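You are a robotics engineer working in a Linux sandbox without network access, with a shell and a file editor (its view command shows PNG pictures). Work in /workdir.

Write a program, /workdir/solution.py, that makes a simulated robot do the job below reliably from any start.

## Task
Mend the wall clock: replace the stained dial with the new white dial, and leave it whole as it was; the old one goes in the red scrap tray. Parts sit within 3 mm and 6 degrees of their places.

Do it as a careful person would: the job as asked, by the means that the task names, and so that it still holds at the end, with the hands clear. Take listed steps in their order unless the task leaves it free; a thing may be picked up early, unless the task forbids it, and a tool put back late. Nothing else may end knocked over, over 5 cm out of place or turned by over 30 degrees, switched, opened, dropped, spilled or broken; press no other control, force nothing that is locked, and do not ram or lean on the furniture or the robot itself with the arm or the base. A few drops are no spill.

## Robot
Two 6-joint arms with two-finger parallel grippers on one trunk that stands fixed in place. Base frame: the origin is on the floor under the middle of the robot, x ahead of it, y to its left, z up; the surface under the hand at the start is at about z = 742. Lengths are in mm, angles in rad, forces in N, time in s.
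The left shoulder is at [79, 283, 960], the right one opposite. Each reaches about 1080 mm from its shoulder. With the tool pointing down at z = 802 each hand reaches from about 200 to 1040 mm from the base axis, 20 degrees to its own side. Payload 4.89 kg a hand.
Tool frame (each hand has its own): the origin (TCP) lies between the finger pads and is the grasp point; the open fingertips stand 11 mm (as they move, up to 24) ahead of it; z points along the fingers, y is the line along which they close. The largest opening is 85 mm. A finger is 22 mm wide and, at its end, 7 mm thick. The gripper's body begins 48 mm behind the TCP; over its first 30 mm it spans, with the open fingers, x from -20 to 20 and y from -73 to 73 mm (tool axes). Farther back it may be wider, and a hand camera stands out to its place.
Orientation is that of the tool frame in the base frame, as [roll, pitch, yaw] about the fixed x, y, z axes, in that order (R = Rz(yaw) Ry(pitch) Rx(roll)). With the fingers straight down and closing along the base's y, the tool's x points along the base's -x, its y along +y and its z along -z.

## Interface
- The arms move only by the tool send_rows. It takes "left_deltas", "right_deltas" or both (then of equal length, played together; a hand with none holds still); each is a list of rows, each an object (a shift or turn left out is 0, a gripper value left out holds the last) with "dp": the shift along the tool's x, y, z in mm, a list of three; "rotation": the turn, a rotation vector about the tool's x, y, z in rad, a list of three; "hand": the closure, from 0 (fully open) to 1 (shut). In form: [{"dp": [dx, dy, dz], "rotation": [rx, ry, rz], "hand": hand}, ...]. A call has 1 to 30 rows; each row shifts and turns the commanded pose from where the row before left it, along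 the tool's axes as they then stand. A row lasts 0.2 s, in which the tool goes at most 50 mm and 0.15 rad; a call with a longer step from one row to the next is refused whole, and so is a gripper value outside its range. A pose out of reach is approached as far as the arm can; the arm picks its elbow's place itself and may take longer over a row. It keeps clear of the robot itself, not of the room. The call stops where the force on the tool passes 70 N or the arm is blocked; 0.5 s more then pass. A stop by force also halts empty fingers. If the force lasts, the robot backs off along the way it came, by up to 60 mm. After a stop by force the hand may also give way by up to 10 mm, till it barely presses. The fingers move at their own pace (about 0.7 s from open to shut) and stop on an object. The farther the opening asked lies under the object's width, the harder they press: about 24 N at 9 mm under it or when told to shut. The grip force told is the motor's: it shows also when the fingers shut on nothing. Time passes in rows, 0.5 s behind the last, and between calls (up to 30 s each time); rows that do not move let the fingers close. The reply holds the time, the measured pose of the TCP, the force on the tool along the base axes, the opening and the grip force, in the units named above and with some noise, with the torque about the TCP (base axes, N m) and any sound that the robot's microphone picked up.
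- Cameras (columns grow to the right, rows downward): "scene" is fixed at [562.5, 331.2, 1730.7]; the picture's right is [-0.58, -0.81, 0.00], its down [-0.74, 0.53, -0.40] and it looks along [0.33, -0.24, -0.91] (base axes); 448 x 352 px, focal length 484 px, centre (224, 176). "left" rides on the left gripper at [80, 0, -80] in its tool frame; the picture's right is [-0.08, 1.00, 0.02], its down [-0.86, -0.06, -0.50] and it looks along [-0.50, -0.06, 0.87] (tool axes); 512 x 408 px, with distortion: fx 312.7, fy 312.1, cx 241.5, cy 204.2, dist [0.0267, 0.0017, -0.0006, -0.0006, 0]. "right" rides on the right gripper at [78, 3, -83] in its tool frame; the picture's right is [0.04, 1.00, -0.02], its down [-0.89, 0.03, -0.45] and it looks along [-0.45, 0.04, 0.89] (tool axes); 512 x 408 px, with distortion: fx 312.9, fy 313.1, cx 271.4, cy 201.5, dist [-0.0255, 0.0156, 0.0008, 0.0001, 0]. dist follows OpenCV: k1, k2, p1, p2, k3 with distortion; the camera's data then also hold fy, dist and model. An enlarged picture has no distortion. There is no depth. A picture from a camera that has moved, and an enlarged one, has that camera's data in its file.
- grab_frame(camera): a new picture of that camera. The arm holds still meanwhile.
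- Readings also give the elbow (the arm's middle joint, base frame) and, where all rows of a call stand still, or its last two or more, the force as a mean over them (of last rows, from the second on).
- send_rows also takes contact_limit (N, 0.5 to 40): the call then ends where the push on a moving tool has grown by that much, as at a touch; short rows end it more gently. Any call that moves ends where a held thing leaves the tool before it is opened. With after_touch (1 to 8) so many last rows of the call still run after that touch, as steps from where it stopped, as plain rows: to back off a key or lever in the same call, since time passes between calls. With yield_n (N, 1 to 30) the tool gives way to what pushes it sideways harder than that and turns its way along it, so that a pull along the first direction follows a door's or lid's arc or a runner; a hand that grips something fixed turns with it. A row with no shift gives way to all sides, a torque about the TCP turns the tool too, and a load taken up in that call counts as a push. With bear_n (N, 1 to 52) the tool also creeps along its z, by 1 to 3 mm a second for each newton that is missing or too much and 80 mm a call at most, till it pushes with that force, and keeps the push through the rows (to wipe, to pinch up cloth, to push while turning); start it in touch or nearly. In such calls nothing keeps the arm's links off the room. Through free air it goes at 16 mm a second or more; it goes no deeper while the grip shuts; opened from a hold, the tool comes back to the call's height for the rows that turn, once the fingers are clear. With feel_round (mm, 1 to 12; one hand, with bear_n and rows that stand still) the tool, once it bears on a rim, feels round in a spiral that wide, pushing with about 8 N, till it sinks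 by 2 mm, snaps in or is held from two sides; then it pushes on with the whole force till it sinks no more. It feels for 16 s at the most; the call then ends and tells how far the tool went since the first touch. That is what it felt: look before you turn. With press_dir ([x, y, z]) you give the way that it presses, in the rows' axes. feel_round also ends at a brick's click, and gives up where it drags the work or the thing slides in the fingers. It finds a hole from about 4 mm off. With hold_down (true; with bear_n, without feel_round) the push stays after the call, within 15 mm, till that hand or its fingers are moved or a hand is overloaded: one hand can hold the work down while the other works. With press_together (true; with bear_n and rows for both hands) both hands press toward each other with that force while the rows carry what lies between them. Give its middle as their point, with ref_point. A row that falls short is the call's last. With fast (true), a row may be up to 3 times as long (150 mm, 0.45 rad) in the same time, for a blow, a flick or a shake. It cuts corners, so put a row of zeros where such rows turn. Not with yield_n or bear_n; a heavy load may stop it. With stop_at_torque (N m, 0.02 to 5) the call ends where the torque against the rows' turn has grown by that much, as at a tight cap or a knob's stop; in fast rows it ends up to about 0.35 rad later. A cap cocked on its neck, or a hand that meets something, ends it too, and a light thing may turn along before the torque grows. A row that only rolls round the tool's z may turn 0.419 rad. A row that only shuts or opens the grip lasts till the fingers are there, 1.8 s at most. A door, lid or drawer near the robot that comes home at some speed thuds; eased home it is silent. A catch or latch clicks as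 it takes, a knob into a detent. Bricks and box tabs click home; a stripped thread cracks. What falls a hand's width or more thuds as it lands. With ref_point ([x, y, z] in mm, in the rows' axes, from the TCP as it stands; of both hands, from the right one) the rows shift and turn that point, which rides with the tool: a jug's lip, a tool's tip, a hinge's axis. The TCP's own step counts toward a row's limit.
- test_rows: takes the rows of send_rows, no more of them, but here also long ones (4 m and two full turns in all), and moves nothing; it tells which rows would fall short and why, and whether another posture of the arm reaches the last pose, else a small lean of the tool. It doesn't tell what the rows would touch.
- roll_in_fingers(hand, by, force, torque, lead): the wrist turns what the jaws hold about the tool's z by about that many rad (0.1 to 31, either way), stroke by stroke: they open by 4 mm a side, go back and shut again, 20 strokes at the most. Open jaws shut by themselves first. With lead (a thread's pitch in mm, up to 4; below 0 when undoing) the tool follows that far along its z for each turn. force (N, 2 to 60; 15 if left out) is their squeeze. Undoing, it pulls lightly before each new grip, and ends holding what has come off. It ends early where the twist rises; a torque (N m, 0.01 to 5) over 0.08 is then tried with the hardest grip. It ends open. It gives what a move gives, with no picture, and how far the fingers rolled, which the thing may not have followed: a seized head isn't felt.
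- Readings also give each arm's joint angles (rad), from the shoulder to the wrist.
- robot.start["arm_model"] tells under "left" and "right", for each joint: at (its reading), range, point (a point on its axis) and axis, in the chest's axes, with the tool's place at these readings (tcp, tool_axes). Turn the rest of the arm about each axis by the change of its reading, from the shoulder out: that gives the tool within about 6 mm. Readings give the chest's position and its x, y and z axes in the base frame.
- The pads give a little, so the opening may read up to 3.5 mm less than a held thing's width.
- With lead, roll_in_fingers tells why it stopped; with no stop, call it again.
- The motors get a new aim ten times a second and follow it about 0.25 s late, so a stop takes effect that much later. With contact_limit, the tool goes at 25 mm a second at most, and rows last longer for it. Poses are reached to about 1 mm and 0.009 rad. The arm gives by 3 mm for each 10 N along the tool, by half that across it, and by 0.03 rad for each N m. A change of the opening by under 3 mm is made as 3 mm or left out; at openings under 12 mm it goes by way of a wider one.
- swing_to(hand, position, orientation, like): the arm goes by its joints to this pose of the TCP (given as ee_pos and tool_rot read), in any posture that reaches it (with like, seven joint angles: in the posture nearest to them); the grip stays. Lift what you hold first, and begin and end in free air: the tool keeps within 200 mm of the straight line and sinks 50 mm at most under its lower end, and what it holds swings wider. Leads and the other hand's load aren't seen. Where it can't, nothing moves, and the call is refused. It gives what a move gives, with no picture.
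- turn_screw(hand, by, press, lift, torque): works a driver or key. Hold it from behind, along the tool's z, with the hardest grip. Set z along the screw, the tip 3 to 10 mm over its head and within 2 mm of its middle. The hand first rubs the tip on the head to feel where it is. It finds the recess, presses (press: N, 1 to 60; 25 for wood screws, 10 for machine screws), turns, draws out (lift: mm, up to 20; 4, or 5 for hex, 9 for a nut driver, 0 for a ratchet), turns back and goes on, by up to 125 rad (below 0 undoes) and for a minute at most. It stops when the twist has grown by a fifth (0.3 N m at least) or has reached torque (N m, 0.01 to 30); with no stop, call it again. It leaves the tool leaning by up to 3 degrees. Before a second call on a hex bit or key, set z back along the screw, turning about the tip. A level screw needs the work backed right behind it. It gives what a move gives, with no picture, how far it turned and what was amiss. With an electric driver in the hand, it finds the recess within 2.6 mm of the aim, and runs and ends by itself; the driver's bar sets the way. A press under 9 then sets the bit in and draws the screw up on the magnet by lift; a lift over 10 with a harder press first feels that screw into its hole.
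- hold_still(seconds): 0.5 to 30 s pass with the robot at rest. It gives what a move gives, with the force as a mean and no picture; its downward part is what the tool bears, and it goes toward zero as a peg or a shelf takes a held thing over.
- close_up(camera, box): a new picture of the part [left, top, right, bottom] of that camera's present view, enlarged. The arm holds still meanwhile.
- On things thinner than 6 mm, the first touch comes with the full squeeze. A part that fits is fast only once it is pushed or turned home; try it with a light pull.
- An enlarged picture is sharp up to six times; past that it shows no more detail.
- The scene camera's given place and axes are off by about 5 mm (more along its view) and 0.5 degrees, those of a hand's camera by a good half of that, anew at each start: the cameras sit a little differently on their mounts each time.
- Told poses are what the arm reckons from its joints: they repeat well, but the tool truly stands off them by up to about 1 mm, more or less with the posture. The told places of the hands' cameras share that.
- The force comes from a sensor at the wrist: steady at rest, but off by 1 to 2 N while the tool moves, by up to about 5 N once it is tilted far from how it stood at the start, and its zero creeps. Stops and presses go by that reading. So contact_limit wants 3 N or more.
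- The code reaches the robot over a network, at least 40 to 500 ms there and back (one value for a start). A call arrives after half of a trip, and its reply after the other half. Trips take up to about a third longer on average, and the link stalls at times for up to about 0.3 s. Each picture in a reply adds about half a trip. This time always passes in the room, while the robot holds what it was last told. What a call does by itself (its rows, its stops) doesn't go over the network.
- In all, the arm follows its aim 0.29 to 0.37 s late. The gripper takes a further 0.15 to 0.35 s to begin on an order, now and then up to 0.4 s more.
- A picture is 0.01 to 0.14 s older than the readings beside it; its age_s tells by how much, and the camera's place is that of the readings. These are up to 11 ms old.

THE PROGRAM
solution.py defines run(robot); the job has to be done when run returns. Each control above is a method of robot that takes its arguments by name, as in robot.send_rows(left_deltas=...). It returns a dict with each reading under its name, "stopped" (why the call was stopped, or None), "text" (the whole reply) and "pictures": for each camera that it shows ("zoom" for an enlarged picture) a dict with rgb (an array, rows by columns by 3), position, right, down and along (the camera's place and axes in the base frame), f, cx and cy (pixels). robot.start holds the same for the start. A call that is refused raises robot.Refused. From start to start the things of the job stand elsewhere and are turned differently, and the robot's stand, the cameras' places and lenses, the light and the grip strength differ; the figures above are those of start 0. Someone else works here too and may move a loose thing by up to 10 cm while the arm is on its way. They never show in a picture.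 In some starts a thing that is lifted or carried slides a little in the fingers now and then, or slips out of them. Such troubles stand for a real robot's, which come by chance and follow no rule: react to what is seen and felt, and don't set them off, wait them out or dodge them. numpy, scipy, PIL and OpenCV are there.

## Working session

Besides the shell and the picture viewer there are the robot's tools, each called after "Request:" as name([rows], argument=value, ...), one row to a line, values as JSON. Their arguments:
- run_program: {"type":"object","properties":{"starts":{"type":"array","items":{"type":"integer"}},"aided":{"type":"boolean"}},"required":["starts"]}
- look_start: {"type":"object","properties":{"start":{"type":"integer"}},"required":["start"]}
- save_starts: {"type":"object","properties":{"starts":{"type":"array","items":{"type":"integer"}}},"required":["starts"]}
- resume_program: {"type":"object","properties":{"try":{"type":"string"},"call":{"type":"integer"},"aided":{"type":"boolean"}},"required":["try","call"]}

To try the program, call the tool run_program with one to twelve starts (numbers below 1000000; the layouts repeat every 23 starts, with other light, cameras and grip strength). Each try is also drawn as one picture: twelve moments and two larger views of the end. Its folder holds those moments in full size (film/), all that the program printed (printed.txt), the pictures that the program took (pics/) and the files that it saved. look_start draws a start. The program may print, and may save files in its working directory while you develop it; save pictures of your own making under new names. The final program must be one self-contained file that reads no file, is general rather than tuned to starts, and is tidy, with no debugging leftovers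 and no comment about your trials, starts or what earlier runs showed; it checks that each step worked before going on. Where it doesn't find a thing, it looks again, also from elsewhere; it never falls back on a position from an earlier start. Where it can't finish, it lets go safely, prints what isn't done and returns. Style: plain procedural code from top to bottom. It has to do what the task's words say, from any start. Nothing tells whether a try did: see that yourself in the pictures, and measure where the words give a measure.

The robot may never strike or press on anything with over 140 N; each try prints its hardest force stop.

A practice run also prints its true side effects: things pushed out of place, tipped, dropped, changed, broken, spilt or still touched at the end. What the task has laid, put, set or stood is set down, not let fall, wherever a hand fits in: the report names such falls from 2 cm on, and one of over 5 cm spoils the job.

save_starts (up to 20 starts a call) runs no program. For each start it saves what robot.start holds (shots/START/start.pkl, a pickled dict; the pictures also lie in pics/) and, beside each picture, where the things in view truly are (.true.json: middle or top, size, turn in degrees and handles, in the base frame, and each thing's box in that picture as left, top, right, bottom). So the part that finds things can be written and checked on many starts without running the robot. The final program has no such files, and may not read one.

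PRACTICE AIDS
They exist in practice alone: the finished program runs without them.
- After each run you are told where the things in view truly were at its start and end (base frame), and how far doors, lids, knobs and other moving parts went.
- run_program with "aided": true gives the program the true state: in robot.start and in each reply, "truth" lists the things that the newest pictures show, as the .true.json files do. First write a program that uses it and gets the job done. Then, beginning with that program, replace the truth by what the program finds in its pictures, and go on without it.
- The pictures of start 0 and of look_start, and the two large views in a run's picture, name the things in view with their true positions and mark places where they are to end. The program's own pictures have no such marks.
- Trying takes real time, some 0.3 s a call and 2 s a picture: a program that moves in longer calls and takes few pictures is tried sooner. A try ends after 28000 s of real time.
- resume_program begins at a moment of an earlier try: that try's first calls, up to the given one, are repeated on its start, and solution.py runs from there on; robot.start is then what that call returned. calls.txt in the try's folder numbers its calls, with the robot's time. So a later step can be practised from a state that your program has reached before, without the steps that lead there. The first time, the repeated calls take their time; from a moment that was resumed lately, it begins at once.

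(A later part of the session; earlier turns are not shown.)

```bash
cd /workdir && cat src/40_map.py src/50_motion.py
```

```text
# ---------------------------------------------------------------- a map of the bench

CELL = 4.0
MAP_CORNER = np.array([340.0, -700.0])
MAP_CELLS = MAP_CORNER + CELL * np.moveaxis(np.indices((230, 420)), 0, -1)


def map_plane(z):
    return np.dstack([MAP_CELLS, np.full(MAP_CELLS.shape[:2], z)])


def map_value(layer, points):
    index = np.clip(np.round((points[..., :2] - MAP_CORNER) / CELL).astype(int), 0, np.subtract(layer.shape[:2], 1))
    return layer[index[..., 0], index[..., 1]]


def disc(radius):
    count = int(radius / CELL)
    return np.hypot(*np.mgrid[-count:count + 1, -count:count + 1]) <= radius / CELL


def off_colour(w, view, bench):
    """How each cell differs from the bench's colour (two hues and brightness; 1 is much), and which are in view."""
    colours, seen = flatten(view, map_plane(w.bench))
    red, green, blue = np.moveaxis(np.log(cv2.GaussianBlur(colours, (0, 0), 0.6) + 8), 2, 0)
    tone = np.dstack([(red - green) / 0.10, (blue - green) / 0.18, (red + green) / 0.7])
    x, y = np.moveaxis(MAP_CELLS - place_of(w.pose["case"])[:2], 2, 0) / 400
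    near = seen & bench & (np.hypot(x, y) > 0.3) & (np.abs(x + 0.1) < 0.35) & (np.abs(y) < 1)
    if near.sum() < 500:
        return tone * 0, seen & False
    tone -= np.median(tone[near], axis=0)
    terms = np.dstack([x * 0 + 1, x, y, x * y, y * y])
    shading = 0
    for _ in range(5):
        plain = seen & bench & (np.abs(tone - shading).max(2) < 0.7)
        shading = terms @ np.linalg.solve(terms[plain].T @ terms[plain] + 50 * np.eye(5), terms[plain].T @ tone[plain])
    return tone - shading, seen


def strongest_border(tones, middles, inward, extent):
    """Of lines through `middles` with normals `inward`, the one where the bench's colour ends most clearly."""
    points = middles[:, None] + extent[:, None] * np.cross(UP, inward)[:, None]
    inside, outside = points + 8 * inward[:, None], points - 8 * inward[:, None]
    total = 0
    for tone, seen in tones:
        weight = map_value(seen, inside) * map_value(seen, outside) * map_value(np.exp(-(tone ** 2).sum(2) / 4), inside)
        change = np.clip(map_value(tone, outside) - map_value(tone, inside), -2, 2)
        total = total + np.linalg.norm((weight[..., None] * change).sum(1), axis=1)
    best = total.argmax()
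    return inward[best], inward[best] @ middles[best]


def inside_border(border, points):
    return points[..., :2] @ border[0][:2] - border[1]


def on_bench(w):
    return np.minimum(inside_border(w.front, MAP_CELLS), inside_border(w.wall, MAP_CELLS)) > 8


def map_bench(w, views):
    """Find the bench's front edge, its end at the wall, and what else stands on it."""
    clock = place_of(w.pose["case"])
    tones = [off_colour(w, view, np.abs(MAP_CELLS[..., 0] - clock[0]) < 170) for view in views]
    lines = grid(np.arange(115, 440, 3), np.radians(np.arange(-24, 24.1, 0.75)))
    w.front = strongest_border(tones, clock - lines[:, :1] * heading(lines[:, 1]), heading(lines[:, 1]), np.arange(-480, 420, 12))
    left, distances = np.cross(UP, w.front[0]), np.arange(300, 850, 3)[:, None]
    w.wall = strongest_border(tones, clock + distances * left, np.tile(-left, (len(distances), 1)),
                              np.arange(10 - inside_border(w.front, clock), 330, 6))
    bench = on_bench(w)
    votes = np.zeros(bench.shape)
    for view in views:
        tone, seen = off_colour(w, view, bench)
        other = ndimage.binary_closing((np.abs(tone).max(2) > 1) & seen & bench, disc(6))
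        votes += seen * np.where(ndimage.binary_fill_holes(other), 1.0, -0.9)
    w.clutter = np.zeros(bench.shape)
    other = (votes > 0) & ~ndimage.binary_dilation(ndimage.binary_fill_holes(terrain(w) > w.bench), disc(14))
    w.clutter = np.maximum(50.0 * ndimage.binary_opening(other, disc(16)), 280.0 * ndimage.binary_opening(other, disc(56)))


def bulk_of(w, name, poses):
    """A part's rings at these poses: the middles of their bases, their outer radii and their heights."""
    x, _, radii, heights = np.array(BULK[name], float).T * w.scale
    return apply(poses, np.outer(x, [1, 0, 0])), radii, heights


def terrain(w, without=(), spots=MAP_CELLS, margin=2.0):
    """The height of whatever stands on each spot or within a margin of it, but for the named things."""
    heights = w.bench + map_value(w.clutter, spots)
    for name, pose in w.pose.items():
        if name in without:
            continue
        if name == "tray":
            outside = (np.abs((spots - pose[:2, 3]) @ pose[:2, :2]) - w.tray_size / 2).max(-1)
            on_rim = outside > -TRAY_WALL - 2 - margin
            heights = np.maximum(heights, (outside < 1 + margin) * (w.bench + np.where(on_rim, TRAY_RIM, TRAY_FLOOR)))
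            continue
        for (_, inner, _, _), middle, outer, height in zip(BULK[name], *bulk_of(w, name, pose)):
            distance = np.linalg.norm(spots - middle[:2], axis=-1)
            top = middle[2] + max(0, height * pose[2, 2]) + outer * np.sin(tilt_of(pose))
            heights = np.maximum(heights, (distance > inner * w.scale - margin) * (distance < outer + margin) * top)
    return heights


def whereabouts(w, name):
    """Where a part is: on its seat on the "clock", flat on the "bench" or in the "tray", or else "astray"."""
    pose = w.pose[name]
    if name in w.stack:
        return "clock"
    in_tray = (np.abs(place_of(inverse(w.pose["tray"]) @ pose)[:2]) < w.tray_size / 2).all()
    flat = tilt_of(pose) < (0.12 if name in SMALL else 0.04) and abs(pose[2, 3] - w.bench - in_tray * TRAY_FLOOR) < 3
    if not flat or (name in SMALL and terrain(w, [name], pose[:2, 3], 0) > w.bench + map_value(w.clutter, pose[:2, 3])):
        return "astray"
    return "tray" if in_tray else "bench"


def parking_places(w, name, turns, count=60):
    """Free places on the bench to set a part down, with a cost for each."""
    room = CELL * ndimage.distance_transform_edt(~ndimage.binary_fill_holes(terrain(w, [name]) > w.bench))
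    spots = grid(MAP_CELLS[::3, 0, 0], MAP_CELLS[0, ::3, 1], [w.bench], yaw_of(w.pose[name]) + np.array(turns))
    poses = level(spots[:, :3], spots[:, 3])
    middles, radii, _ = bulk_of(w, name, poses)
    gap = (map_value(room, middles) - radii).min(1)
    front, wall = inside_border(w.front, spots), inside_border(w.wall, spots)
    reach = np.min([np.linalg.norm(spots[:, :2] - w.shoulder[hand][:2], axis=1)
                    for hand in (HANDS if name in DIALS else [w.main])], axis=0)
    costs = (apart(poses, w.pose["case"]) / 200 + np.maximum(0, (55 if name in SMALL else 30) - gap) / 15
             + np.maximum(0, 95 - front) / 20 + np.maximum(0, reach - 860) / 30 + np.maximum(0, 240 - wall) / 60)
    costs[(gap < 6) | (front < 45) | (wall < radii[0] + 40)] = np.inf
    for spot in w.bad_spots:
        costs[apart(poses, spot) < 40] = np.inf
    chosen = []
    while len(chosen) < count and np.isfinite(costs.min()):
        best = costs.argmin()
        chosen.append((poses[best], costs[best]))
        costs[(apart(poses, poses[best]) < 30) & (spots[:, 3] == spots[best, 3])] = np.inf
    if not chosen:
        raise Setback(f"there is no room on the bench for the {name}")
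    return tuple(map(np.array, zip(*chosen)))


# ---------------------------------------------------------------- moving the arms

TOOL_LENGTH, WRIST_LINK, WRIST_OFFSET = 242.0, 100.0, 134.0
LONGEST_SPAN, WIDEST_ROLL = 806.0, 2.95
SIDE = {"left": 1, "right": -1}
OTHER = {"left": "right", "right": "left"}
FINGERS_DOWN = frame(turn=(np.pi, 0, 0))


def posture(w, hand, tools):
    """For tool poses: how far the arm stretches, the last joint's angle, and where the forearm ends."""
    x, z = tools[..., :3, 0], tools[..., :3, 2]
    wrist = place_of(tools) - TOOL_LENGTH * z - w.shoulder[hand]
    offset = SIDE[hand] * WRIST_OFFSET
    pan = np.arctan2(wrist[..., 1], wrist[..., 0]) + np.arcsin(np.clip(offset / np.hypot(wrist[..., 0], wrist[..., 1]), -1, 1))
    across = heading(pan + np.pi / 2)
    link = unit(np.cross(z, across))
    forearm_end = wrist - WRIST_LINK * link + offset * across
    roll = np.arctan2((np.cross(x, link) * z).sum(-1), -(link * x).sum(-1))
    return np.linalg.norm(forearm_end, axis=-1), roll, forearm_end + w.shoulder[hand]


def gripper_points(gap):
    """Points on the outside of the fingers, the gripper's body and its camera, in the tool frame."""
    half, tip = gap / 2, tip_length(gap)
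    points = np.vstack([grid((-11, 0, 11), (half, half + 7), (tip,)), grid((-8, 8), (half + 13,), (tip - 5,)),
                        grid((-19, 19), (half + 4, half + 30), (tip - 44,)), grid((-20, 20), (0, 30, 60 + gap / 7), (-50,)),
                        grid((-42, 42), (-30, 30), (-80,)), grid((62, 84, 106), (-24, 0, 24), (-68,))])
    return np.vstack([points, points * [1, -1, 1]])


def gripper_boxes(gap):
    """Boxes (low corner, high corner) round the half of the gripper, its camera and the wrist that lies at the tool's +y."""
    half, tip = gap / 2, tip_length(gap)
    sizes = ((11, half, half + 7, tip - 5, tip), (11, half, half + 14, tip - 24, tip - 5), (11, half, half + 14, tip - 40, tip - 24),
             (19, 0, half + 30, -44, tip - 40), (20, 0, 60 + gap / 7, -78, -44),
             (51, 0, 22, -190, -78), (40, 0, 40, -190, -78), (22, 0, 51, -190, -78), (58, 0, 58, -300, -190))
    return np.array([((-x, inner, back), (x, outer, front)) for x, inner, outer, back, front in sizes]
                    + [((40, 0, -120), (106, 24, -68))], np.float32)


def room_between(tools, gap, others, other_gap):
    """The least distance between the two grippers, by pose of the one and by pose of the other."""
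    rooms = np.full((len(tools), len(others)), np.inf)
    between = inverse(tools)[:, None] @ others
    for poses, moved, fixed in ((between, other_gap, gap), (inverse(between), gap, other_gap)):
        points = np.vstack([grid(np.linspace(low[0], high[0], 3), np.unique([-high[1], -low[1], low[1], high[1]]), high[2:])
                            for low, high in gripper_boxes(moved)])
        x, y, z = np.moveaxis(apply(poses.astype(np.float32), points.astype(np.float32)), 3, 0)
        folded = np.stack([x, np.abs(y), z])
        for low, high in gripper_boxes(fixed)[..., None, None, None]:
            rooms = np.minimum(rooms, np.sqrt(((folded - np.clip(folded, low, high)) ** 2).sum(0).min(2)))
    return rooms


def strain(w, hand, tools, gap=None, heights=None):
    """A cost for each tool pose: infinite where it is out of reach, too near the wall or into the terrain."""
    span, roll, forearm_end = posture(w, hand, tools)
    room = np.minimum(inside_border(w.wall, forearm_end) - 80, inside_border(w.wall, place_of(tools)) - 125)
    costs = np.maximum(0, span - 775) / 25 + np.abs(roll) / 8 + np.maximum(0, np.abs(roll) - 2.5) * 4 + np.maximum(0, 30 - room) / 20
    good = (span < LONGEST_SPAN) & (span > 330) & (np.abs(roll) < WIDEST_ROLL) & (room > 0)
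    if heights is not None:
        points = apply(tools[good], gripper_points(gap))
        good[good] = (points[..., 2] > map_value(heights, points) - 1).all(-1)
    return np.where(good, costs, np.inf)


def send(w, hand, rows, **limits):
    w.now = w.robot.send_rows(**{hand + "_deltas": rows}, **limits)
    listen(w, w.now)
    if w.now["stopped"]:
        w.aim[hand] = tool_pose(w, hand)
    return w.now["stopped"]


def follow(w, hand, poses, step, gap=None, **limits):
    """Take the tool through poses at `step` mm a row. Returns why it stopped short, if it did."""
    poses = np.array([w.aim[hand], *poses])
    legs = inverse(poses[:-1]) @ poses[1:]
    shifts, turns = place_of(legs), turn_of(legs)
    lengths = np.r_[0, np.cumsum(np.maximum(np.linalg.norm(shifts, axis=1) / step, np.linalg.norm(turns, axis=1) / 0.12) + 1e-9)]
    progress = np.interp(np.linspace(0, lengths[-1], int(np.ceil(lengths[-1])) + 1), lengths, np.arange(len(poses)))
    leg = np.minimum(progress.astype(int), len(legs) - 1)
    path = poses[leg] @ frame((progress - leg)[:, None] * shifts[leg], (progress - leg)[:, None] * turns[leg])
    rows = [{"dp": place_of(row).tolist(), "rotation": turn_of(row).tolist()} for row in inverse(path[:-1]) @ path[1:]]
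    if gap is not None:
        rows[0]["hand"] = 1 - gap / 85
        rows += [{}] * (5 - len(rows))
    for first in range(0, len(rows), 29):
        if send(w, hand, rows[first:first + 29] + [{}], **limits):
            return w.now["stopped"]
    w.aim[hand] = poses[-1]
    if np.linalg.norm(place_of(poses[-1]) - w.now[hand + "_ee_pos"]) > 15 + np.linalg.norm(w.now[hand + "_force"]):
        w.aim[hand] = tool_pose(w, hand)
        return "the arm fell short"
    return None


def move(w, hand, poses, step, gap=None, **limits):
    stopped = follow(w, hand, poses, step, gap, **limits)
    if stopped:
        raise Setback(stopped)


def settle(w, hand, goal):
    """Take out what the arm misses its aim by."""
    for _ in range(3):
        miss = inverse(goal) @ tool_pose(w, hand)
        if apart(goal, tool_pose(w, hand)) < 0.6 and np.linalg.norm(place_of(miss)) < 1 and np.linalg.norm(turn_of(miss)) < 0.008:
            return
        w.aim[hand] = goal @ frame(0.7 * place_of(miss), 0.6 * turn_of(miss))
        move(w, hand, [goal], 2)


def set_gap(w, hand, gap):
    send(w, hand, [{"hand": 1 - gap / 85}, {}])
    return w.now[hand + "_finger_gap"]


def route(w, hand, goal, gap):
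    """Poses from here to the goal that keep the tool and its load over the terrain and the arm within its range."""
    start = w.aim[hand]
    progress = np.linspace(0, 1, 60)[:, None]
    swing = wrap(yaw_of(goal) - yaw_of(start))
    ways = []
    for turn in (swing, swing - np.copysign(2 * np.pi, swing)):
        lean = turn_of(inverse(level((0, 0, 0), turn) @ start) @ goal)
        way = frame(turn=progress * turn * UP) @ start @ frame(turn=progress * lean)
        way[:, :3, 3] = place_of(start) + progress * (place_of(goal) - place_of(start))
        ways.append(way)
    way = min(ways, key=lambda poses: np.abs(np.diff(posture(w, hand, poses)[1])).sum())
    points = gripper_points(gap)
    if w.held and hand == w.holder:
        middles, radii, _ = bulk_of(w, w.held, np.eye(4))
        spokes = np.vstack([share * heading(np.arange(0, 6.28, 0.15)) for share in np.linspace(0.1, 1, 7)])
        points = np.vstack([points] + [apply(inverse(w.grip), middle + radius * spokes) for middle, radius in zip(middles, radii)])
    heights = np.maximum(ndimage.maximum_filter(terrain(w, [w.held]), footprint=disc(14)), w.bench + 25)
    for _ in range(4):
        swept = apply(way, points)
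        needed = way[:, 2, 3] + np.maximum(0, (map_value(heights, swept) + 14 - swept[..., 2]).max(1))
        distance = apart(way, start) + 60 * np.abs(np.unwrap(yaw_of(way)) - yaw_of(start))
        way[:, 2, 3] = (needed - 0.7 * np.maximum(0, np.abs(distance[:, None] - distance) - 15)).max(1)
        excess = np.maximum(0, posture(w, hand, way)[0] - LONGEST_SPAN)
        way[:, :2, 3] -= excess[:, None] * unit(way[:, :2, 3] - w.shoulder[hand][:2])
    return [*way, goal]


def rest_pose(w, hand):
    return level((430, 270 * SIDE[hand], BENCH_ABOUT + 320), np.pi) @ FINGERS_DOWN


def rest(w, hand):
    if apart(w.aim[hand], rest_pose(w, hand)) > 5:
        way = route(w, hand, rest_pose(w, hand), w.now[hand + "_finger_gap"])
        move(w, hand, way, 45)


def travel(w, hand, goal, gap=None):
    """Go to a pose in free air, with the other arm out of the way."""
    rest(w, OTHER[hand])
    way = route(w, hand, goal, max(gap or 0, w.now[hand + "_finger_gap"]))
    if way[0][2, 3] > w.aim[hand][2, 3] + 8:
        move(w, hand, way[:1], 15)
    move(w, hand, way, 24 if w.held else 40, gap)


def go_and_see(w, hand, point, distance, yaw=None, lean=0.0, wide=True):
    """Take a hand's camera to where it sees a point from this far, and look."""
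    choices = grid(np.radians(np.arange(0, 360, 15)), (-0.6, -0.4, -0.2, 0, 0.2, 0.4), (distance, distance + 40, distance + 90))
    tools = level(point, choices[:, 0]) @ FINGERS_DOWN @ frame(turn=np.outer(choices[:, 1], [0, 1, 0]))
    tools = tools @ frame(-place_of(w.mount[hand]) - np.outer(choices[:, 2], unit(np.array([-0.4, 0, 1]))))
    wanted = yaw_of(w.aim[hand]) if yaw is None else yaw
    costs = (strain(w, hand, tools, 85, terrain(w) + 25) + np.abs(wrap(choices[:, 0] - wanted)) * (0.3 if yaw is None else 2)
             + 2 * np.abs(choices[:, 1] - lean) + (choices[:, 2] - distance) / 50)
    if not np.isfinite(costs.min()):
        raise Setback(f"the {hand} camera cannot get to see {np.round(point)}")
    travel(w, hand, tools[costs.argmin()], 85)
    return look(w, hand)
```

```bash
cd /workdir && cat src/60_find.py
```

```text
# ---------------------------------------------------------------- finding things

FLAT = [3, 3, 0.5, 0, 0, 0.1]
FREE = [3, 3, 3, 0.04, 0.04, 0.1]
POOR_MARK, FAIR_MARK, GOOD_MARK = 0.3, 0.42, 0.5
FAIR_MATCH = 0.33


def set_clock(w, pose):
    change = pose @ inverse(w.pose["case"])
    for name in ["case"] + w.stack:
        w.pose[name] = change @ w.pose[name]


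def spot_clock(w, view):
    """Find the clock and its rough size in a picture from afar."""
    eye = place_of(view.pose)
    rise = eye[2] - w.bench
    seeds = scatter(level((820, 100, w.bench)), 520, 6, heights=(-0.05 * rise, 0, 0.05 * rise))
    pose, mark = search(w, [view], clock_shape(w), seeds, 6, [4, 4, 0.025 * rise, 0, 0, 0])
    if mark < FAIR_MARK:
        return False
    ratio = rise / (eye[2] - pose[2, 3])
    w.scale *= ratio
    w.pose["case"] = level(eye + ratio * (place_of(pose) - eye))
    w.pose.update({name: seat_of(w, name) for name in w.stack})
    return True


def survey_clock(w):
    """Measure the clock's pose and size, the bench's height and the main hand's camera, from several sides."""
    shape, top = clock_shape(w), 50 * UP * w.scale
    sighted = target = place_of(w.pose["case"]) + top
    outward = np.arctan2(*(target - w.shoulder[w.main])[1::-1])
    views, rays = [], []
    for turn, lean, distance in ((0, 0, 230), (1.3, -0.4, 200), (0, -0.4, 200), (-1.5, 0.2, 200), (-0.7, 0, 260), (0.7, 0, 260)):
        view = go_and_see(w, w.main, target, distance, outward + np.pi + turn, lean)
        pose, mark = search(w, [view], shape, scatter(level(target - top), 120, 4, heights=(-12, 0, 12)), 4, [3, 3, 6, 0, 0, 0])
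        if mark > FAIR_MARK:
            if views and np.linalg.norm(place_of(pose) + top - target) > 25:
                views, rays = [], []
            target = place_of(pose) + top
            views.append(view)
            rays.append(target - place_of(view.pose))
        if len(views) == 4:
            break
    if len(views) < 3:
        raise Setback("the clock was not seen well from near")
    eyes, rays = np.array([place_of(view.pose) for view in views]), np.array(rays)
    *middle, ratio = np.linalg.lstsq(np.c_[np.tile(np.eye(3), (len(views), 1)), -rays.ravel()], eyes.ravel(), rcond=None)[0]
    w.scale *= ratio
    foot = np.array(middle) - top * ratio
    noon, _ = max((read_noon(w, view, level(foot + 32 * UP * w.scale)) for view in views), key=lambda result: result[1])
    pose = level(foot, yaw_of(noon))

    def poses_at(x):
        cameras = [inverse(view.told @ w.tweak[w.main] @ frame(x[5:8], x[8:])) for view in views]
        clock = pose @ level(x[:3], x[3]) @ np.diag([w.scale + x[4]] * 3 + [1])
        return [camera @ clock for camera in cameras] + [camera @ view.tool for camera, view in zip(cameras, views)]

    x = fit([(view, shape) for view in views] + [finger_sight(view) for view in views], poses_at,
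            [5, 5, 5, 0.05, 0.03, 2, 2, 2, 0.01, 0.01, 0.01], reach=2.5)
    w.tweak[w.main] = w.tweak[w.main] @ frame(x[5:8], x[8:])
    w.scale += x[4]
    w.pose["case"] = pose @ level(x[:3], x[3])
    w.pose.update({name: seat_of(w, name) for name in w.stack})
    w.bench = w.pose["case"][2, 3]
    for view in views:
        view.pose = view.told @ w.tweak[w.main]
    if min(mark_of(w, [view], shape, w.pose["case"]) for view in views) < GOOD_MARK:
        raise Setback("the pictures of the clock do not agree")


def align_scene_camera(w, view):
    """Shift the scene camera's place so that it sees the clock where it was measured."""
    seeds = scatter(w.pose["case"], 36, 4, heights=(-15, 0, 15))
    pose, mark = search(w, [view], clock_shape(w), seeds, 4, [3, 3, 6, 0, 0, 0], tries=1)
    if mark > FAIR_MARK:
        view.pose = frame(place_of(w.pose["case"]) - place_of(pose)) @ view.pose
        w.tweak["scene"] = inverse(view.told) @ view.pose


def read_clock_turn(w, views):
    """Update how the clock is turned, from its dial or else from the case's own marks. Returns whether that worked."""
    if w.stack and w.stack[0] in DIALS:
        pose, match = read_noon(w, views[0], w.pose[w.stack[0]])
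        pose = refine(w, views[:1], clock_shape(w, w.stack[0]), pose, [0, 0, 0, 0, 0, 0.02])
        pose, sure = pose @ inverse(w.pose[w.stack[0]]) @ w.pose["case"], match > FAIR_MATCH
    else:
        marks = make_shape([NOON_MARKS], SHAPES["case"].tubes)
        turned = scatter(w.pose["case"], 0, 1, np.arange(-0.7, 0.7, 0.01))
        pose, mark = search(w, views[-1:], marks, turned, 1.5, [0.1, 0.1, 0.3, 0, 0, 0.01], tries=3)
        sure = mark > FAIR_MARK and in_sight(w, views[-1], pose, NOON_MARKS) > 0.7
    if sure:
        set_clock(w, level(place_of(w.pose["case"]), yaw_of(pose)))
    return sure


def track_clock(w, views):
    """Update the clock's pose from these pictures, the first of them a wide one. Returns whether it is now known."""
    shape, before, was_known = clock_shape(w), w.pose["case"], w.clock_known
    w.clock_known = False
    for reach, spacing in ((4, 2), (140, 4)):
        pose, mark = search(w, views[:1], shape, scatter(before, reach, spacing), spacing, [2, 2, 0, 0, 0, 0], tries=1 + reach // 40)
        if mark > FAIR_MARK:
            break
    else:
        return False
    if in_sight(w, views[0], pose, 63 * UP[None]):
        set_clock(w, refine(w, views, shape, pose, [1, 1, 0, 0, 0, 0]))
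        w.clock_known = read_clock_turn(w, views) or (was_known and apart(pose, before) < 2.5)
        set_clock(w, refine(w, views, shape, w.pose["case"], [1, 1, 0, 0, 0, 0]))
    elif apart(pose, before) < 4:
        w.clock_known = was_known
    else:
        set_clock(w, pose)
    return w.clock_known


def read_pointers(w, view):
    """Update where the pointers on the clock point, as far as this picture shows them."""
    for name in set(w.stack) & set(POINTERS):
        pose, mark = read_blade(w, [view], clock_shape(w, name), w.pose[name])
        if mark > GOOD_MARK and in_sight(w, view, w.pose[name], blade_of(SHAPES[name])) > 0.7:
            w.pose[name] = pose


def red_footprint(w, view, points):
    """For points on the bench: 1 where the red tray may stand, -1 where it does not, 0 where that is hidden."""
    colours, seen = flatten(view, map_plane(w.bench))
    bare = colours[seen & on_bench(w) & (terrain(w) <= w.bench)] + 4
    limit = 0.82 * np.percentile(bare[:, 1] / bare[:, 0], 65) if len(bare) else 0
    red, other = True, False
    for height in (TRAY_FLOOR, TRAY_RIM):
        colours, seen = flatten(view, points + height * UP)
        colours = cv2.GaussianBlur(colours, (0, 0), 0.8) + 4
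        reddish = colours[..., 1] / colours[..., 0] < limit
        red, other = red & reddish & seen, other | (~reddish & seen)
    return red.astype(np.float32) - other


def spot_tray(w, view):
    red = ndimage.binary_opening(ndimage.binary_fill_holes(red_footprint(w, view, map_plane(w.bench)) > 0), disc(8))
    labels, count = ndimage.label(red)
    if not count:
        return False
    cells = MAP_CELLS[labels == 1 + np.bincount(labels.ravel())[1:].argmax()]
    middle, size, degrees = cv2.minAreaRect(cells.astype(np.float32))
    if min(size) < 130 * w.scale or max(size) > 260 or len(cells) * CELL ** 2 < 0.9 * size[0] * size[1]:
        return False
    w.pose["tray"], w.tray_size = level((*middle, w.bench), np.radians(degrees)), np.array(size)
    return True


def track_tray(w, view):
    """Update the tray's pose from a picture that shows part of it. Returns whether it does."""
    steps = np.arange(-260, 261, 2.0)
    shifts = grid(steps, steps, [0]).reshape(len(steps), -1, 3)
    footprint = red_footprint(w, behind(w, view, "stained dial"), apply(w.pose["tray"], shifts))
    results = []
    for turn in level((0, 0, 0), np.radians(np.arange(-45, 46, 2.5))):
        turned = sample(footprint, (apply(turn, shifts)[..., 1::-1] - steps[0]) / 2)
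        red, other = (ndimage.uniform_filter(np.maximum(sign * turned, 0), 2 * np.round(w.tray_size / 4 - 0.5) + 1) for sign in (1, -1))
        merit = red - other - 1e-4 * np.linalg.norm(shifts, axis=2) - 0.02 * abs(yaw_of(turn))
        best = np.unravel_index(merit.argmax(), merit.shape)
        results.append((merit[best], red[best] > max(0.08, 4 * other[best]), turn @ frame(shifts[best])))
    _, sure, change = max(results, key=lambda result: result[0])
    if sure:
        w.pose["tray"] = w.pose["tray"] @ change
    return sure


def is_white(w, view, pose):
    """Whether the dial at this pose has the white face."""
    colours, seen = flatten(view, apply(pose, (np.arange(12, 30, 2)[:, None, None] * heading(np.arange(0, 6.28, 0.2)) + 3 * UP) * w.scale))
    return seen.any() and np.median(colours[seen][:, 2] / (colours[seen][:, 0] + 1)) > 0.68


def confirmed(w, views, name, pose, mark, spread):
    """A pose that a search came up with, turned as the numerals or the blade show; or None if this is not that part."""
    if name in DIALS:
        view = max(views, key=lambda each: in_sight(w, each, pose, DIAL.edges))
        pose, match = read_noon(w, view, pose)
        sure = mark > POOR_MARK and match > FAIR_MATCH and is_white(w, view, pose) == (name == "white dial")
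        return refine(w, views, DIAL, pose, spread) if sure else None
    if name in POINTERS:
        pose, blade_mark = read_blade(w, views, SHAPES[name], pose)
        return pose if min(mark, blade_mark) > FAIR_MARK else None
    return pose @ level((0, 0, 0), yaw_of(inverse(pose) @ w.pose[name])) if mark > FAIR_MARK else None


def spot_white_dial(w, camera):
    """Find the white dial: enlarge the palest round patches in a camera's picture till one shows its face."""
    colours, seen = flatten(w.last_view[camera], map_plane(w.bench + 6))
    pale, seen = np.log(colours[..., 2] + 10) * seen, seen.astype(np.float32)
    inner, around = (cv2.filter2D(np.dstack([pale, seen]), -1, kernel / kernel.sum()) for kernel in
                     (disc(52), disc(96) & ~np.pad(disc(76), 5)))
    merit = (inner[..., 0] / (inner[..., 1] + 1e-3) - around[..., 0] / (around[..., 1] + 1e-3)) * (inner[..., 1] > 0.7) * (around[..., 1] > 0.3)
    merit[np.linalg.norm(MAP_CELLS - place_of(w.pose["case"])[:2], axis=2) < 150] = 0
    for _ in range(3):
        spot = level((*MAP_CELLS.reshape(-1, 2)[merit.argmax()], w.bench))
        merit[np.linalg.norm(MAP_CELLS - place_of(spot)[:2], axis=2) < 80] = 0
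        view = look_closely(w, camera, apply(spot, grid((-75, 75), (-75, 75), [0])))
        pose, mark = search(w, [view], DIAL, scatter(spot, 24, 2), 2, [3, 3, 5, 0, 0, 0])
        pose = confirmed(w, [view], "white dial", pose, mark, FLAT)
        if pose is not None:
            w.pose["white dial"] = level((*pose[:2, 3], w.bench), yaw_of(pose))
            return True
    return False


def corners_of(w, name, pose, margin):
    middles, radii, heights = bulk_of(w, name, np.eye(4))
    return apply(pose, grid((-radii[0] - margin, (middles[:, 0] + radii).max()), (-radii[0] - margin, radii[0] + margin), (0, heights[0])))


def find_lying(w, hand, view, name):
    """Update the pose of a loose part that is still about where it was. Returns whether it is."""
    shape, spread = SHAPES[name], FLAT[:5] + [0.1 * (name in POINTERS)]
    seeds = scatter(w.pose[name], 12, 2, (-0.2, 0, 0.2) if name in POINTERS else (0,))
    pose, mark = search(w, [view], shape, seeds, 2, spread, level(place_of(w.pose[name])))
    if name in SMALL and mark > POOR_MARK:
        view = look_closely(w, hand, corners_of(w, name, pose, 8))
        pose, mark = search(w, [view], shape, pose[None], 1, np.multiply(spread, 0.4), level(place_of(pose)))
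    pose = confirmed(w, [view], name, pose, mark, FLAT)
    if pose is None or (name not in DIALS and mark < GOOD_MARK):
        return False
    w.pose[name] = pose
    return True


def resting_poses(w, name, spot, reach, count):
    """Random poses in which a part may have come to rest near a spot."""
    faces = [(0, 0, 0)] * 2 + [(1.57, 0, 0), (-1.57, 0, 0), (np.pi, 0, 0)] * (name in SMALL)
    faces = w.dice.choice(faces, count)
    slant = w.dice.normal(0, 0.2, (count, 3)) * [1, 1, 0] * (w.dice.random((count, 1)) < (0.3 if name in SMALL else 0.9))
    slant[:, 1] += 0.12 * np.abs(np.sin(faces[:, 0])) * (name in POINTERS)
    angles, yaws = w.dice.uniform(0, 2 * np.pi, (2, count))
    poses = level(spot + reach * np.sqrt(w.dice.random((count, 1))) * heading(angles), yaws) @ frame(turn=slant) @ frame(turn=faces)
    hull, heights = apply(poses, hull_of(w, name)), terrain(w, [name], margin=w.dice.choice([-3, 1]))
    heights[heights == w.bench + w.clutter] = w.bench
    return raised(poses, (map_value(heights, hull) - hull[..., 2]).max(1))


def hunt(w, hand, name, spot, reach):
    """Look at a spot from two sides for a part that may lie there any way up. Returns its pose, its mark and the pictures."""
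    region = spot + (reach + np.abs(hull_of(w, name)).max()) * heading(np.arange(0, 6.28, 0.5))
    yaw = np.arctan2(*(w.shoulder[hand] - spot)[1::-1]) + w.dice.uniform(-0.5, 0.5)
    views = []
    for turn in sorted((-0.9, 0.9), key=lambda each: abs(wrap(yaw + each - yaw_of(w.aim[hand])))):
        go_and_see(w, hand, spot, 130 + 0.4 * np.ptp(region[:, 0]), yaw + turn)
        views.append(look_closely(w, hand, region))
    lookalikes = [other for kind in (SMALL, DIALS) for other in kind if name in kind and other != name]
    seeds, hub = [scatter(seat_of(w, name), 0, 1, np.arange(0, 6.28, 0.1))], level(5 * UP)
    for _ in range(4 + int(reach) // 8):
        poses = resting_poses(w, name, spot, reach, 20000)
        for other in lookalikes:
            poses = poses[np.linalg.norm(place_of(poses @ hub) - place_of(w.pose[other] @ hub), axis=1) > 13]
        seeds.append(poses[np.argsort(-marks_of(w, views, SHAPES[name], poses, 1.5))[:200]])
    spread = [2, 2, 2, 0.15, 0.15, 0.15 * (name in POINTERS)] if name in SMALL else FREE[:5] + [0]
    return *search(w, views, SHAPES[name], np.vstack(seeds), 2.5, spread, tries=16), views


def find_again(w, hand, name):
    """Find a part that was moved or has fallen, ever farther from where it was. Returns whether that worked."""
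    last = place_of(w.pose[name])
    for spot, reach in ((last, 50), (last, 130), *((last + 200 * way, 130) for way in heading(np.arange(6) * np.pi / 3))):
        spot[2] = min(terrain(w, [name], spot[:2]), w.bench + 35)
        if inside_border(w.front, spot) < -60 or np.linalg.norm((spot - w.shoulder[hand])[:2]) > 1050:
            continue
        pose, mark, _ = hunt(w, hand, name, spot, reach)
        if mark > POOR_MARK:
            pose, mark, views = hunt(w, hand, name, place_of(pose), 14)
            pose = confirmed(w, views, name, pose, mark, FREE)
            if pose is not None and (name in DIALS or mark > GOOD_MARK):
                w.pose[name] = pose
                if apart(pose, w.pose["case"]) < 4 and pose[2, 3] < w.bench + (31 if name == "bezel" else 62) * w.scale:
                    w.stack.append(name)
                elif whereabouts(w, name) == "bench":
                    w.pose[name] = level((*pose[:2, 3], w.bench), yaw_of(pose))
                return True
    return False


def locate(w, hand, name):
    """Find a thing: from where the hand is, then from other places."""
    view = look(w, hand)
    if name not in ("tray", "case", *w.stack):
        if find_lying(w, hand, view, name) or find_again(w, hand, name):
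            return
        raise Setback(f"the {name} was not found")
    for distance, yaw in ((280, np.pi), (260, np.pi / 2), (260, -np.pi / 2), (380, np.pi), (200, np.pi)):
        if name == "tray" and track_tray(w, view):
            return
        if name != "tray" and track_clock(w, [view]):
            read_pointers(w, view)
            return
        view = go_and_see(w, hand, place_of(w.pose[name]), distance, yaw)
    raise Setback(f"the {name} was not found")


def measure_grip(w, view):
    """Update how the held part sits in the fingers. Returns whether the picture shows that."""
    name, pose = w.held, view.tool @ inverse(w.grip)
    w.pose[name] = pose
    pivot = view.tool @ frame((0, 0, 19), (0, np.arctan2(w.grip[2, 0], w.grip[2, 2]), 0))
    if name in SMALL:
        turns = np.arange(-0.3, 0.31, 0.1) if name in POINTERS else [0]
        slips = grid(np.arange(-9, 9.1, 1.5), [0], np.arange(-6, 6.1, 2), [0], np.arange(-0.6, 0.61, 0.15), turns)
        spacing, spread = 1.5, [1.5, 0.4, 1.5, 0.01, 0.1, 0.1 * (name in POINTERS)]
    else:
        slips = grid(np.arange(-12, 13, 4), [0], (-4, 0, 4), (-0.08, 0, 0.08), np.arange(-0.6, 0.61, 0.075), (-0.06, 0, 0.06))
        spacing, spread = 3, [2, 1, 2, 0.04, 0.05, 0.04]
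    seeds = pivot @ frame(slips[:, :3], slips[:, 3:]) @ inverse(pivot) @ pose
    as_before = search(w, [view], SHAPES[name], pose[None], spacing / 2, np.multiply(spread, 0.5), pivot)
    slid = search(w, [view], SHAPES[name], seeds, spacing, spread, pivot, tries=10)
    found = confirmed(w, [view], name, *(slid if slid[1] > as_before[1] + 0.02 else as_before), FREE)
    if found is not None:
        w.pose[name], w.grip = found, inverse(found) @ view.tool
    return found is not None


def take_stock(w):
    """Find the clock, the white dial and the tray, and map the bench."""
    first = {hand: make_view(w, hand, w.robot.start["pictures"][hand]) for hand in HANDS}
    for hand in HANDS:
        move(w, hand, [rest_pose(w, hand)], 40, 85)
    for hand in HANDS:
        align_to_fingers(w, hand, [first[hand], look(w, hand)])
    if not any(spot_clock(w, look(w, camera)) for camera in ("scene", *HANDS)):
        raise Setback("the clock was not found")
    w.main = min(HANDS, key=lambda hand: np.linalg.norm(place_of(w.pose["case"]) - w.shoulder[hand]))
    map_bench(w, [*w.last_view.values(), *first.values()])
    survey_clock(w)
    rest(w, w.main)
    align_scene_camera(w, look(w, "scene"))
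    views = [w.last_view["scene"], *first.values(), *(look(w, hand) for hand in HANDS)]
    for name in ("tray", "white dial"):
        for camera, aside in (("scene", 0), ("left", 280), ("right", -280), ("left", 0), ("right", -450)):
            if camera in HANDS:
                go_and_see(w, camera, place_of(w.pose["case"]) + [40, aside, 0], 420, np.pi)
            if spot_tray(w, w.last_view[camera]) if name == "tray" else spot_white_dial(w, camera):
                break
        else:
            raise Setback(f"the {name} was not found")
    map_bench(w, views)
```

```bash
cd /workdir && cat src/70_plan.py
```

```text
# ---------------------------------------------------------------- choosing grips and places

WALL_FLARE = 0.195
HOVER = 4.0
STRADDLE = 62.0
WIDTH = {"bezel": 25.0, "cap": 16.0, "hour hand": 18.0, "minute hand": 18.0, "stained dial": 3.0, "white dial": 3.0}


def opening(w, name):
    return 13.0 if name in DIALS else WIDTH[name] * w.scale + 14


def pinches(places, yaws, rolls, leans, depth):
    """Tool poses whose pads, however they lean, are centred on `places` and reach `depth` below them."""
    side, slant = np.where(leans < 0, -1.0, 1.0), np.maximum(np.abs(leans), 1e-6)
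    ahead = np.minimum(21 * np.cos(slant) - np.maximum(0, depth - 21 * np.sin(slant)) * np.tan(slant), depth / np.tan(slant))
    low_corner = np.c_[-side * (ahead - depth * np.tan(slant)) / 2, 0 * side, np.full(len(side), -depth)]
    return (level(places, yaws) @ frame(turn=np.outer(rolls, [1, 0, 0])) @ frame(low_corner) @ FINGERS_DOWN
            @ frame(turn=np.outer(leans, [0, 1, 0])) @ frame(np.outer(side, [10.5, 0, 0])))


def grips_for(w, name):
    """The ways to hold a part, as tool poses in its frame, with a cost for each."""
    s = w.scale
    if name in SMALL:
        askew = (0, -0.35, 0.35) if name in POINTERS else np.arange(-2, 4) * np.pi / 6
        end, askew, leans = grid((0, np.pi), askew, (0, -0.15, 0.15, -0.3, 0.3)).T
        top = (10 if name in POINTERS else 11) * s
        grips = pinches(top * UP, end + askew, 0 * leans, leans, top - 1.6)
        costs = 6 * np.abs(leans) + (2.0 if name in POINTERS else 0.3) * (askew != 0) + 0.6 * (end == 0)
    else:
        leans = [0] if name == "bezel" else (-0.3, -0.15, 0, 0.2, 0.4, 0.6, 0.8)
        where, side, leans = grid(np.radians(np.arange(30, 331, 10)), (-1, 1), leans).T
        radius, top, depth, flare = (73.2, 30, 11, 0) if name == "bezel" else (63.4, 16, 13 * s - 1.5, WALL_FLARE)
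        grips = pinches((radius * heading(where) + top * UP) * s, where + side * np.pi / 2, side * flare, leans, depth)
        costs = 4 * leans ** 2 + 2 * np.maximum(0, -leans)
    return grips @ frame((0, 0, -tip_length(WIDTH[name] * s))), costs


def tumbled_grips(w, name):
    """The ways to hold a small part that lies any way up: across its hub or by the hub's two ends."""
    pose, tip = w.pose[name], tip_length(WIDTH[name])
    askew = np.r_[np.arange(16) * np.pi / 8, np.arctan2(pose[2, 1], pose[2, 0]) + np.array([0, np.pi])]
    middles = np.vstack([level(5 * UP * w.scale, askew),
                         frame(BULK[name][0][3] / 2 * UP * w.scale, [(np.pi / 2, 0, 0), (-np.pi / 2, 0, 0)])])
    swing, along, deep = grid(np.arange(0, 6.28, np.pi / 20), (-7, -3, 0, 3, 7), (0, 3.4)).T
    grips = np.vstack(middles[:, None] @ frame(turn=np.outer(swing, [0, 1, 0])) @ frame(np.c_[along, 0 * deep, deep - tip]))
    costs = np.tile(np.abs(along) / 5 + (deep == 0), len(middles)) + 2 * (np.pi - tilt_of(pose @ grips))
    blade = apply(inverse(grips), blade_of(SHAPES[name])[:, :3] * w.scale)
    on_blade = ((np.abs(blade[..., 0]) < 12) & (np.abs(blade[..., 1]) > 8) & (blade[..., 2] < tip + 0.7)).any(1)
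    good = ~on_blade & (tilt_of(pose @ grips) > np.pi - 1.15) & (np.abs((pose @ grips)[:, 2, 1]) < 0.5)
    return grips[good], costs[good]


def crowding(w, name, tools):
    """A cost for each tool pose by how much of the gripper, closing on a part, would be inside other things or near them."""
    shut, wide = WIDTH[name] * w.scale / 2, opening(w, name) / 2
    across = np.linspace(shut + 3, wide + 7, 5)
    points = apply(tools, np.vstack([gripper_points(2 * wide), grid(np.linspace(-11, 11, 5), np.r_[across, -across], tip_length(2 * shut) - np.array([0, 8]))]))
    inside, near = ((points[..., 2] < terrain(w, [name], points[..., :2], margin)).sum(1) for margin in (0, 2.5))
    return np.where(inside < 16, inside + near / 5, np.inf)


def standing(w, name, grips):
    """By grip: the pose over the ground, as upright as the tool can lean, in which a part is let go; and its cost."""
    leaning = FINGERS_DOWN @ frame(turn=np.outer(np.arange(-0.6, 0.95, 0.1), [0, 1, 0]))
    poses = np.vstack([np.tile(np.eye(4), (1, len(grips), 1, 1)), leaning[:, None] @ inverse(grips)])
    poses[..., :3, 3] = 0
    tools = poses @ grips
    lowest = np.minimum(apply(poses, hull_of(w, name))[..., 2].min(-1), apply(tools, gripper_points(WIDTH[name]))[..., 2].min(-1) - 0.5)
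    costs = np.where(tools[..., 2, 2] < -0.55, 6 * tilt_of(poses) - lowest / 2, np.inf)
    return raised(poses, -lowest)[costs.argmin(0), np.arange(len(grips))], costs.min(0)


def touches(w, hand, point, leans, gap=0.0, short=(0,)):
    """Tool poses that put the fingertips on a point, or so far short of it, from all sides; with a cost for each."""
    yaws, leans, short = grid(np.radians(np.arange(0, 360, 15)), leans, short).T
    tools = pinches(point, yaws, 0 * leans, leans, 0.01) @ frame((0, 0, -tip_length(gap)))
    tools = frame(-short[:, None] * unit(tools[:, :3, 2] * [1, 1, 0])) @ tools
    return tools, 2 * leans ** 2 + (short / 17) ** 3 + strain(w, hand, raised(tools, 3), gap, terrain(w))


def helping_touches(w, helper, point, gap=0.0, short=(0,)):
    """Touches for the second hand, which leans away to its own side: poses, costs and the fingers' opening."""
    tools, costs = touches(w, helper, point, np.r_[-9:-5, 6:12] / 10, gap, short)
    tips = grid((-11, 0, 11), np.outer((-1, 1), (gap / 2, gap / 2 + 7)).ravel(), tip_length(gap) - np.arange(0, 31, 6))
    points = apply(tools, np.vstack([tips, gripper_points(gap)]))
    over = points[..., 2] - terrain(w, (), points[..., :2], 3) - 0.25 * np.clip(points[..., 2] - point[2], 0, 28)
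    return tools, np.where(over.min(1) > -1, costs + 4 + 4 * SIDE[helper] * unit(tools[:, :2, 2])[:, 1], np.inf), gap


def side_by_side(tools, gap, others, costs, other_gap):
    """The best of the second hand's poses, and their costs beside each of the first hand's poses."""
    best = np.argsort(costs)[:300]
    room = room_between(tools, gap, raised(others[best], HOVER), other_gap)
    return others[best], np.where(room > 4, costs[best] + np.maximum(0, 14 - room) / 3, np.inf)


def steadying_poses(w, helper, name):
    """Touches that hold the clock down at its middle while a part is pulled off: on the cap, or on the dial either side of it."""
    if name == "bezel":
        return helping_touches(w, helper, top_of(w, "cap"))
    return helping_touches(w, helper, place_of(seat_of(w, "hour hand")), STRADDLE, np.arange(0, 31, 5))


def tray_places(w, grips):
    """Poses of the old dial in the tray that leave room for its tab and the outer finger: by turn and by grip."""
    turns = level((0, 0, 0), np.radians(np.arange(0, 360, 10)))[:, None]
    dial = np.vstack([65 * heading(np.radians(np.arange(0, 360, 10))), grid([75], (-6, 6), [0])]) * w.scale
    finger = apply(grips, grid((-11, 11), (-20, 20), (0, 20)))
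    points = apply(turns, np.concatenate([np.tile(dial, (len(grips), 1, 1)), finger], 1))[..., :2]
    room = (w.tray_size - 2 * TRAY_WALL - np.ptp(points, axis=2)).min(-1) / 2
    middles = np.concatenate([-(points.min(2) + points.max(2)) / 2, np.full(room.shape + (1,), TRAY_FLOOR)], -1)
    return w.pose["tray"] @ frame(middles) @ turns, np.maximum(0, min(12, room.max()) - room) / 3


def places_for(w, name, goal, grips):
    """The part's possible poses at a goal ("clock", "tray" or "bench"), by place and by grip, and their costs."""
    if goal == "tray":
        return tray_places(w, grips)
    if goal == "clock":
        return np.tile(seat_of(w, name), (1, len(grips), 1, 1)), np.zeros((1, len(grips)))
    tumbled = tilt_of(w.pose[name]) > 0.7
    spots, spot_costs = parking_places(w, name, np.arange(8) * np.pi / 4 if tumbled else (0, -0.8, 0.8), 160)
    spot_costs += 0 if tumbled else np.abs(wrap(yaw_of(spots) - yaw_of(w.pose[name])))
    poses, costs = standing(w, name, grips)
    return spots[:, None] @ poses, spot_costs[:, None] + costs


def reach_costs(w, hand, name, tools, ignoring=None):
    """The cost of handling a part at these tool poses and just above them."""
    return strain(w, hand, tools, opening(w, name), terrain(w, [name, ignoring])) / 2 + strain(w, hand, raised(tools, 60)) / 2


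def plan_move(w, name, goal):
    """Choose the hand, the grip and the place for taking a part to its goal.

    Where no grip serves both ends, the plan leads to a place on the bench from which one does."""
    grips, grip_costs = tumbled_grips(w, name) if name in SMALL and whereabouts(w, name) == "astray" else grips_for(w, name)
    here = grip_costs + crowding(w, name, w.pose[name] @ grips) + w.setbacks * w.dice.random(len(grips))
    best = np.argsort(here + standing(w, name, grips)[1])[:440]
    grips, grip_costs, tools = grips[best], grip_costs[best], w.pose[name] @ grips[best]
    hands = HANDS if name in DIALS else [w.main]
    places, place_costs = places_for(w, name, goal, grips)
    taking = {hand: here[best] + (hand != w.main) + (strain(w, hand, tools) + strain(w, hand, raised(tools, 60))) / 2 for hand in HANDS}
    if name in CLICKING and name in w.stack:
        taking[w.main] += side_by_side(tools, WIDTH[name], *steadying_poses(w, OTHER[w.main], name))[1].min(1)
    leaving = {hand: place_costs + reach_costs(w, hand, name, places @ grips, goal) for hand in hands}
    plans = []
    for hand in hands:
        costs = taking[hand] + leaving[hand]
        place, grip = np.unravel_index(costs.argmin(), costs.shape)
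        plans.append((costs.min(), hand, grips[grip], goal, places[place, grip]))
    if min(plan[0] for plan in plans) > (5 if name in DIALS else 1e6):
        stops, stop_costs = parking_places(w, name, np.radians(np.arange(0, 360, 30)), 600)
        there = {hand: reach_costs(w, hand, name, stops[:, None] @ grips) for hand in HANDS}
        onward = np.min([(there[hand] + grip_costs + (hand != w.main) + leaving[hand].min(0)).min(1) for hand in hands], axis=0)
        for hand in HANDS:
            costs = 2 + taking[hand] + there[hand] + (stop_costs + np.minimum(onward, 30))[:, None]
            place, grip = np.unravel_index(costs.argmin(), costs.shape)
            plans.append((costs.min(), hand, grips[grip], "bench", stops[place]))
    cost, *plan = min(plans, key=lambda each: each[0])
    if not np.isfinite(cost):
        raise Setback(f"no grip takes the {name} to the {goal}")
    return plan
```

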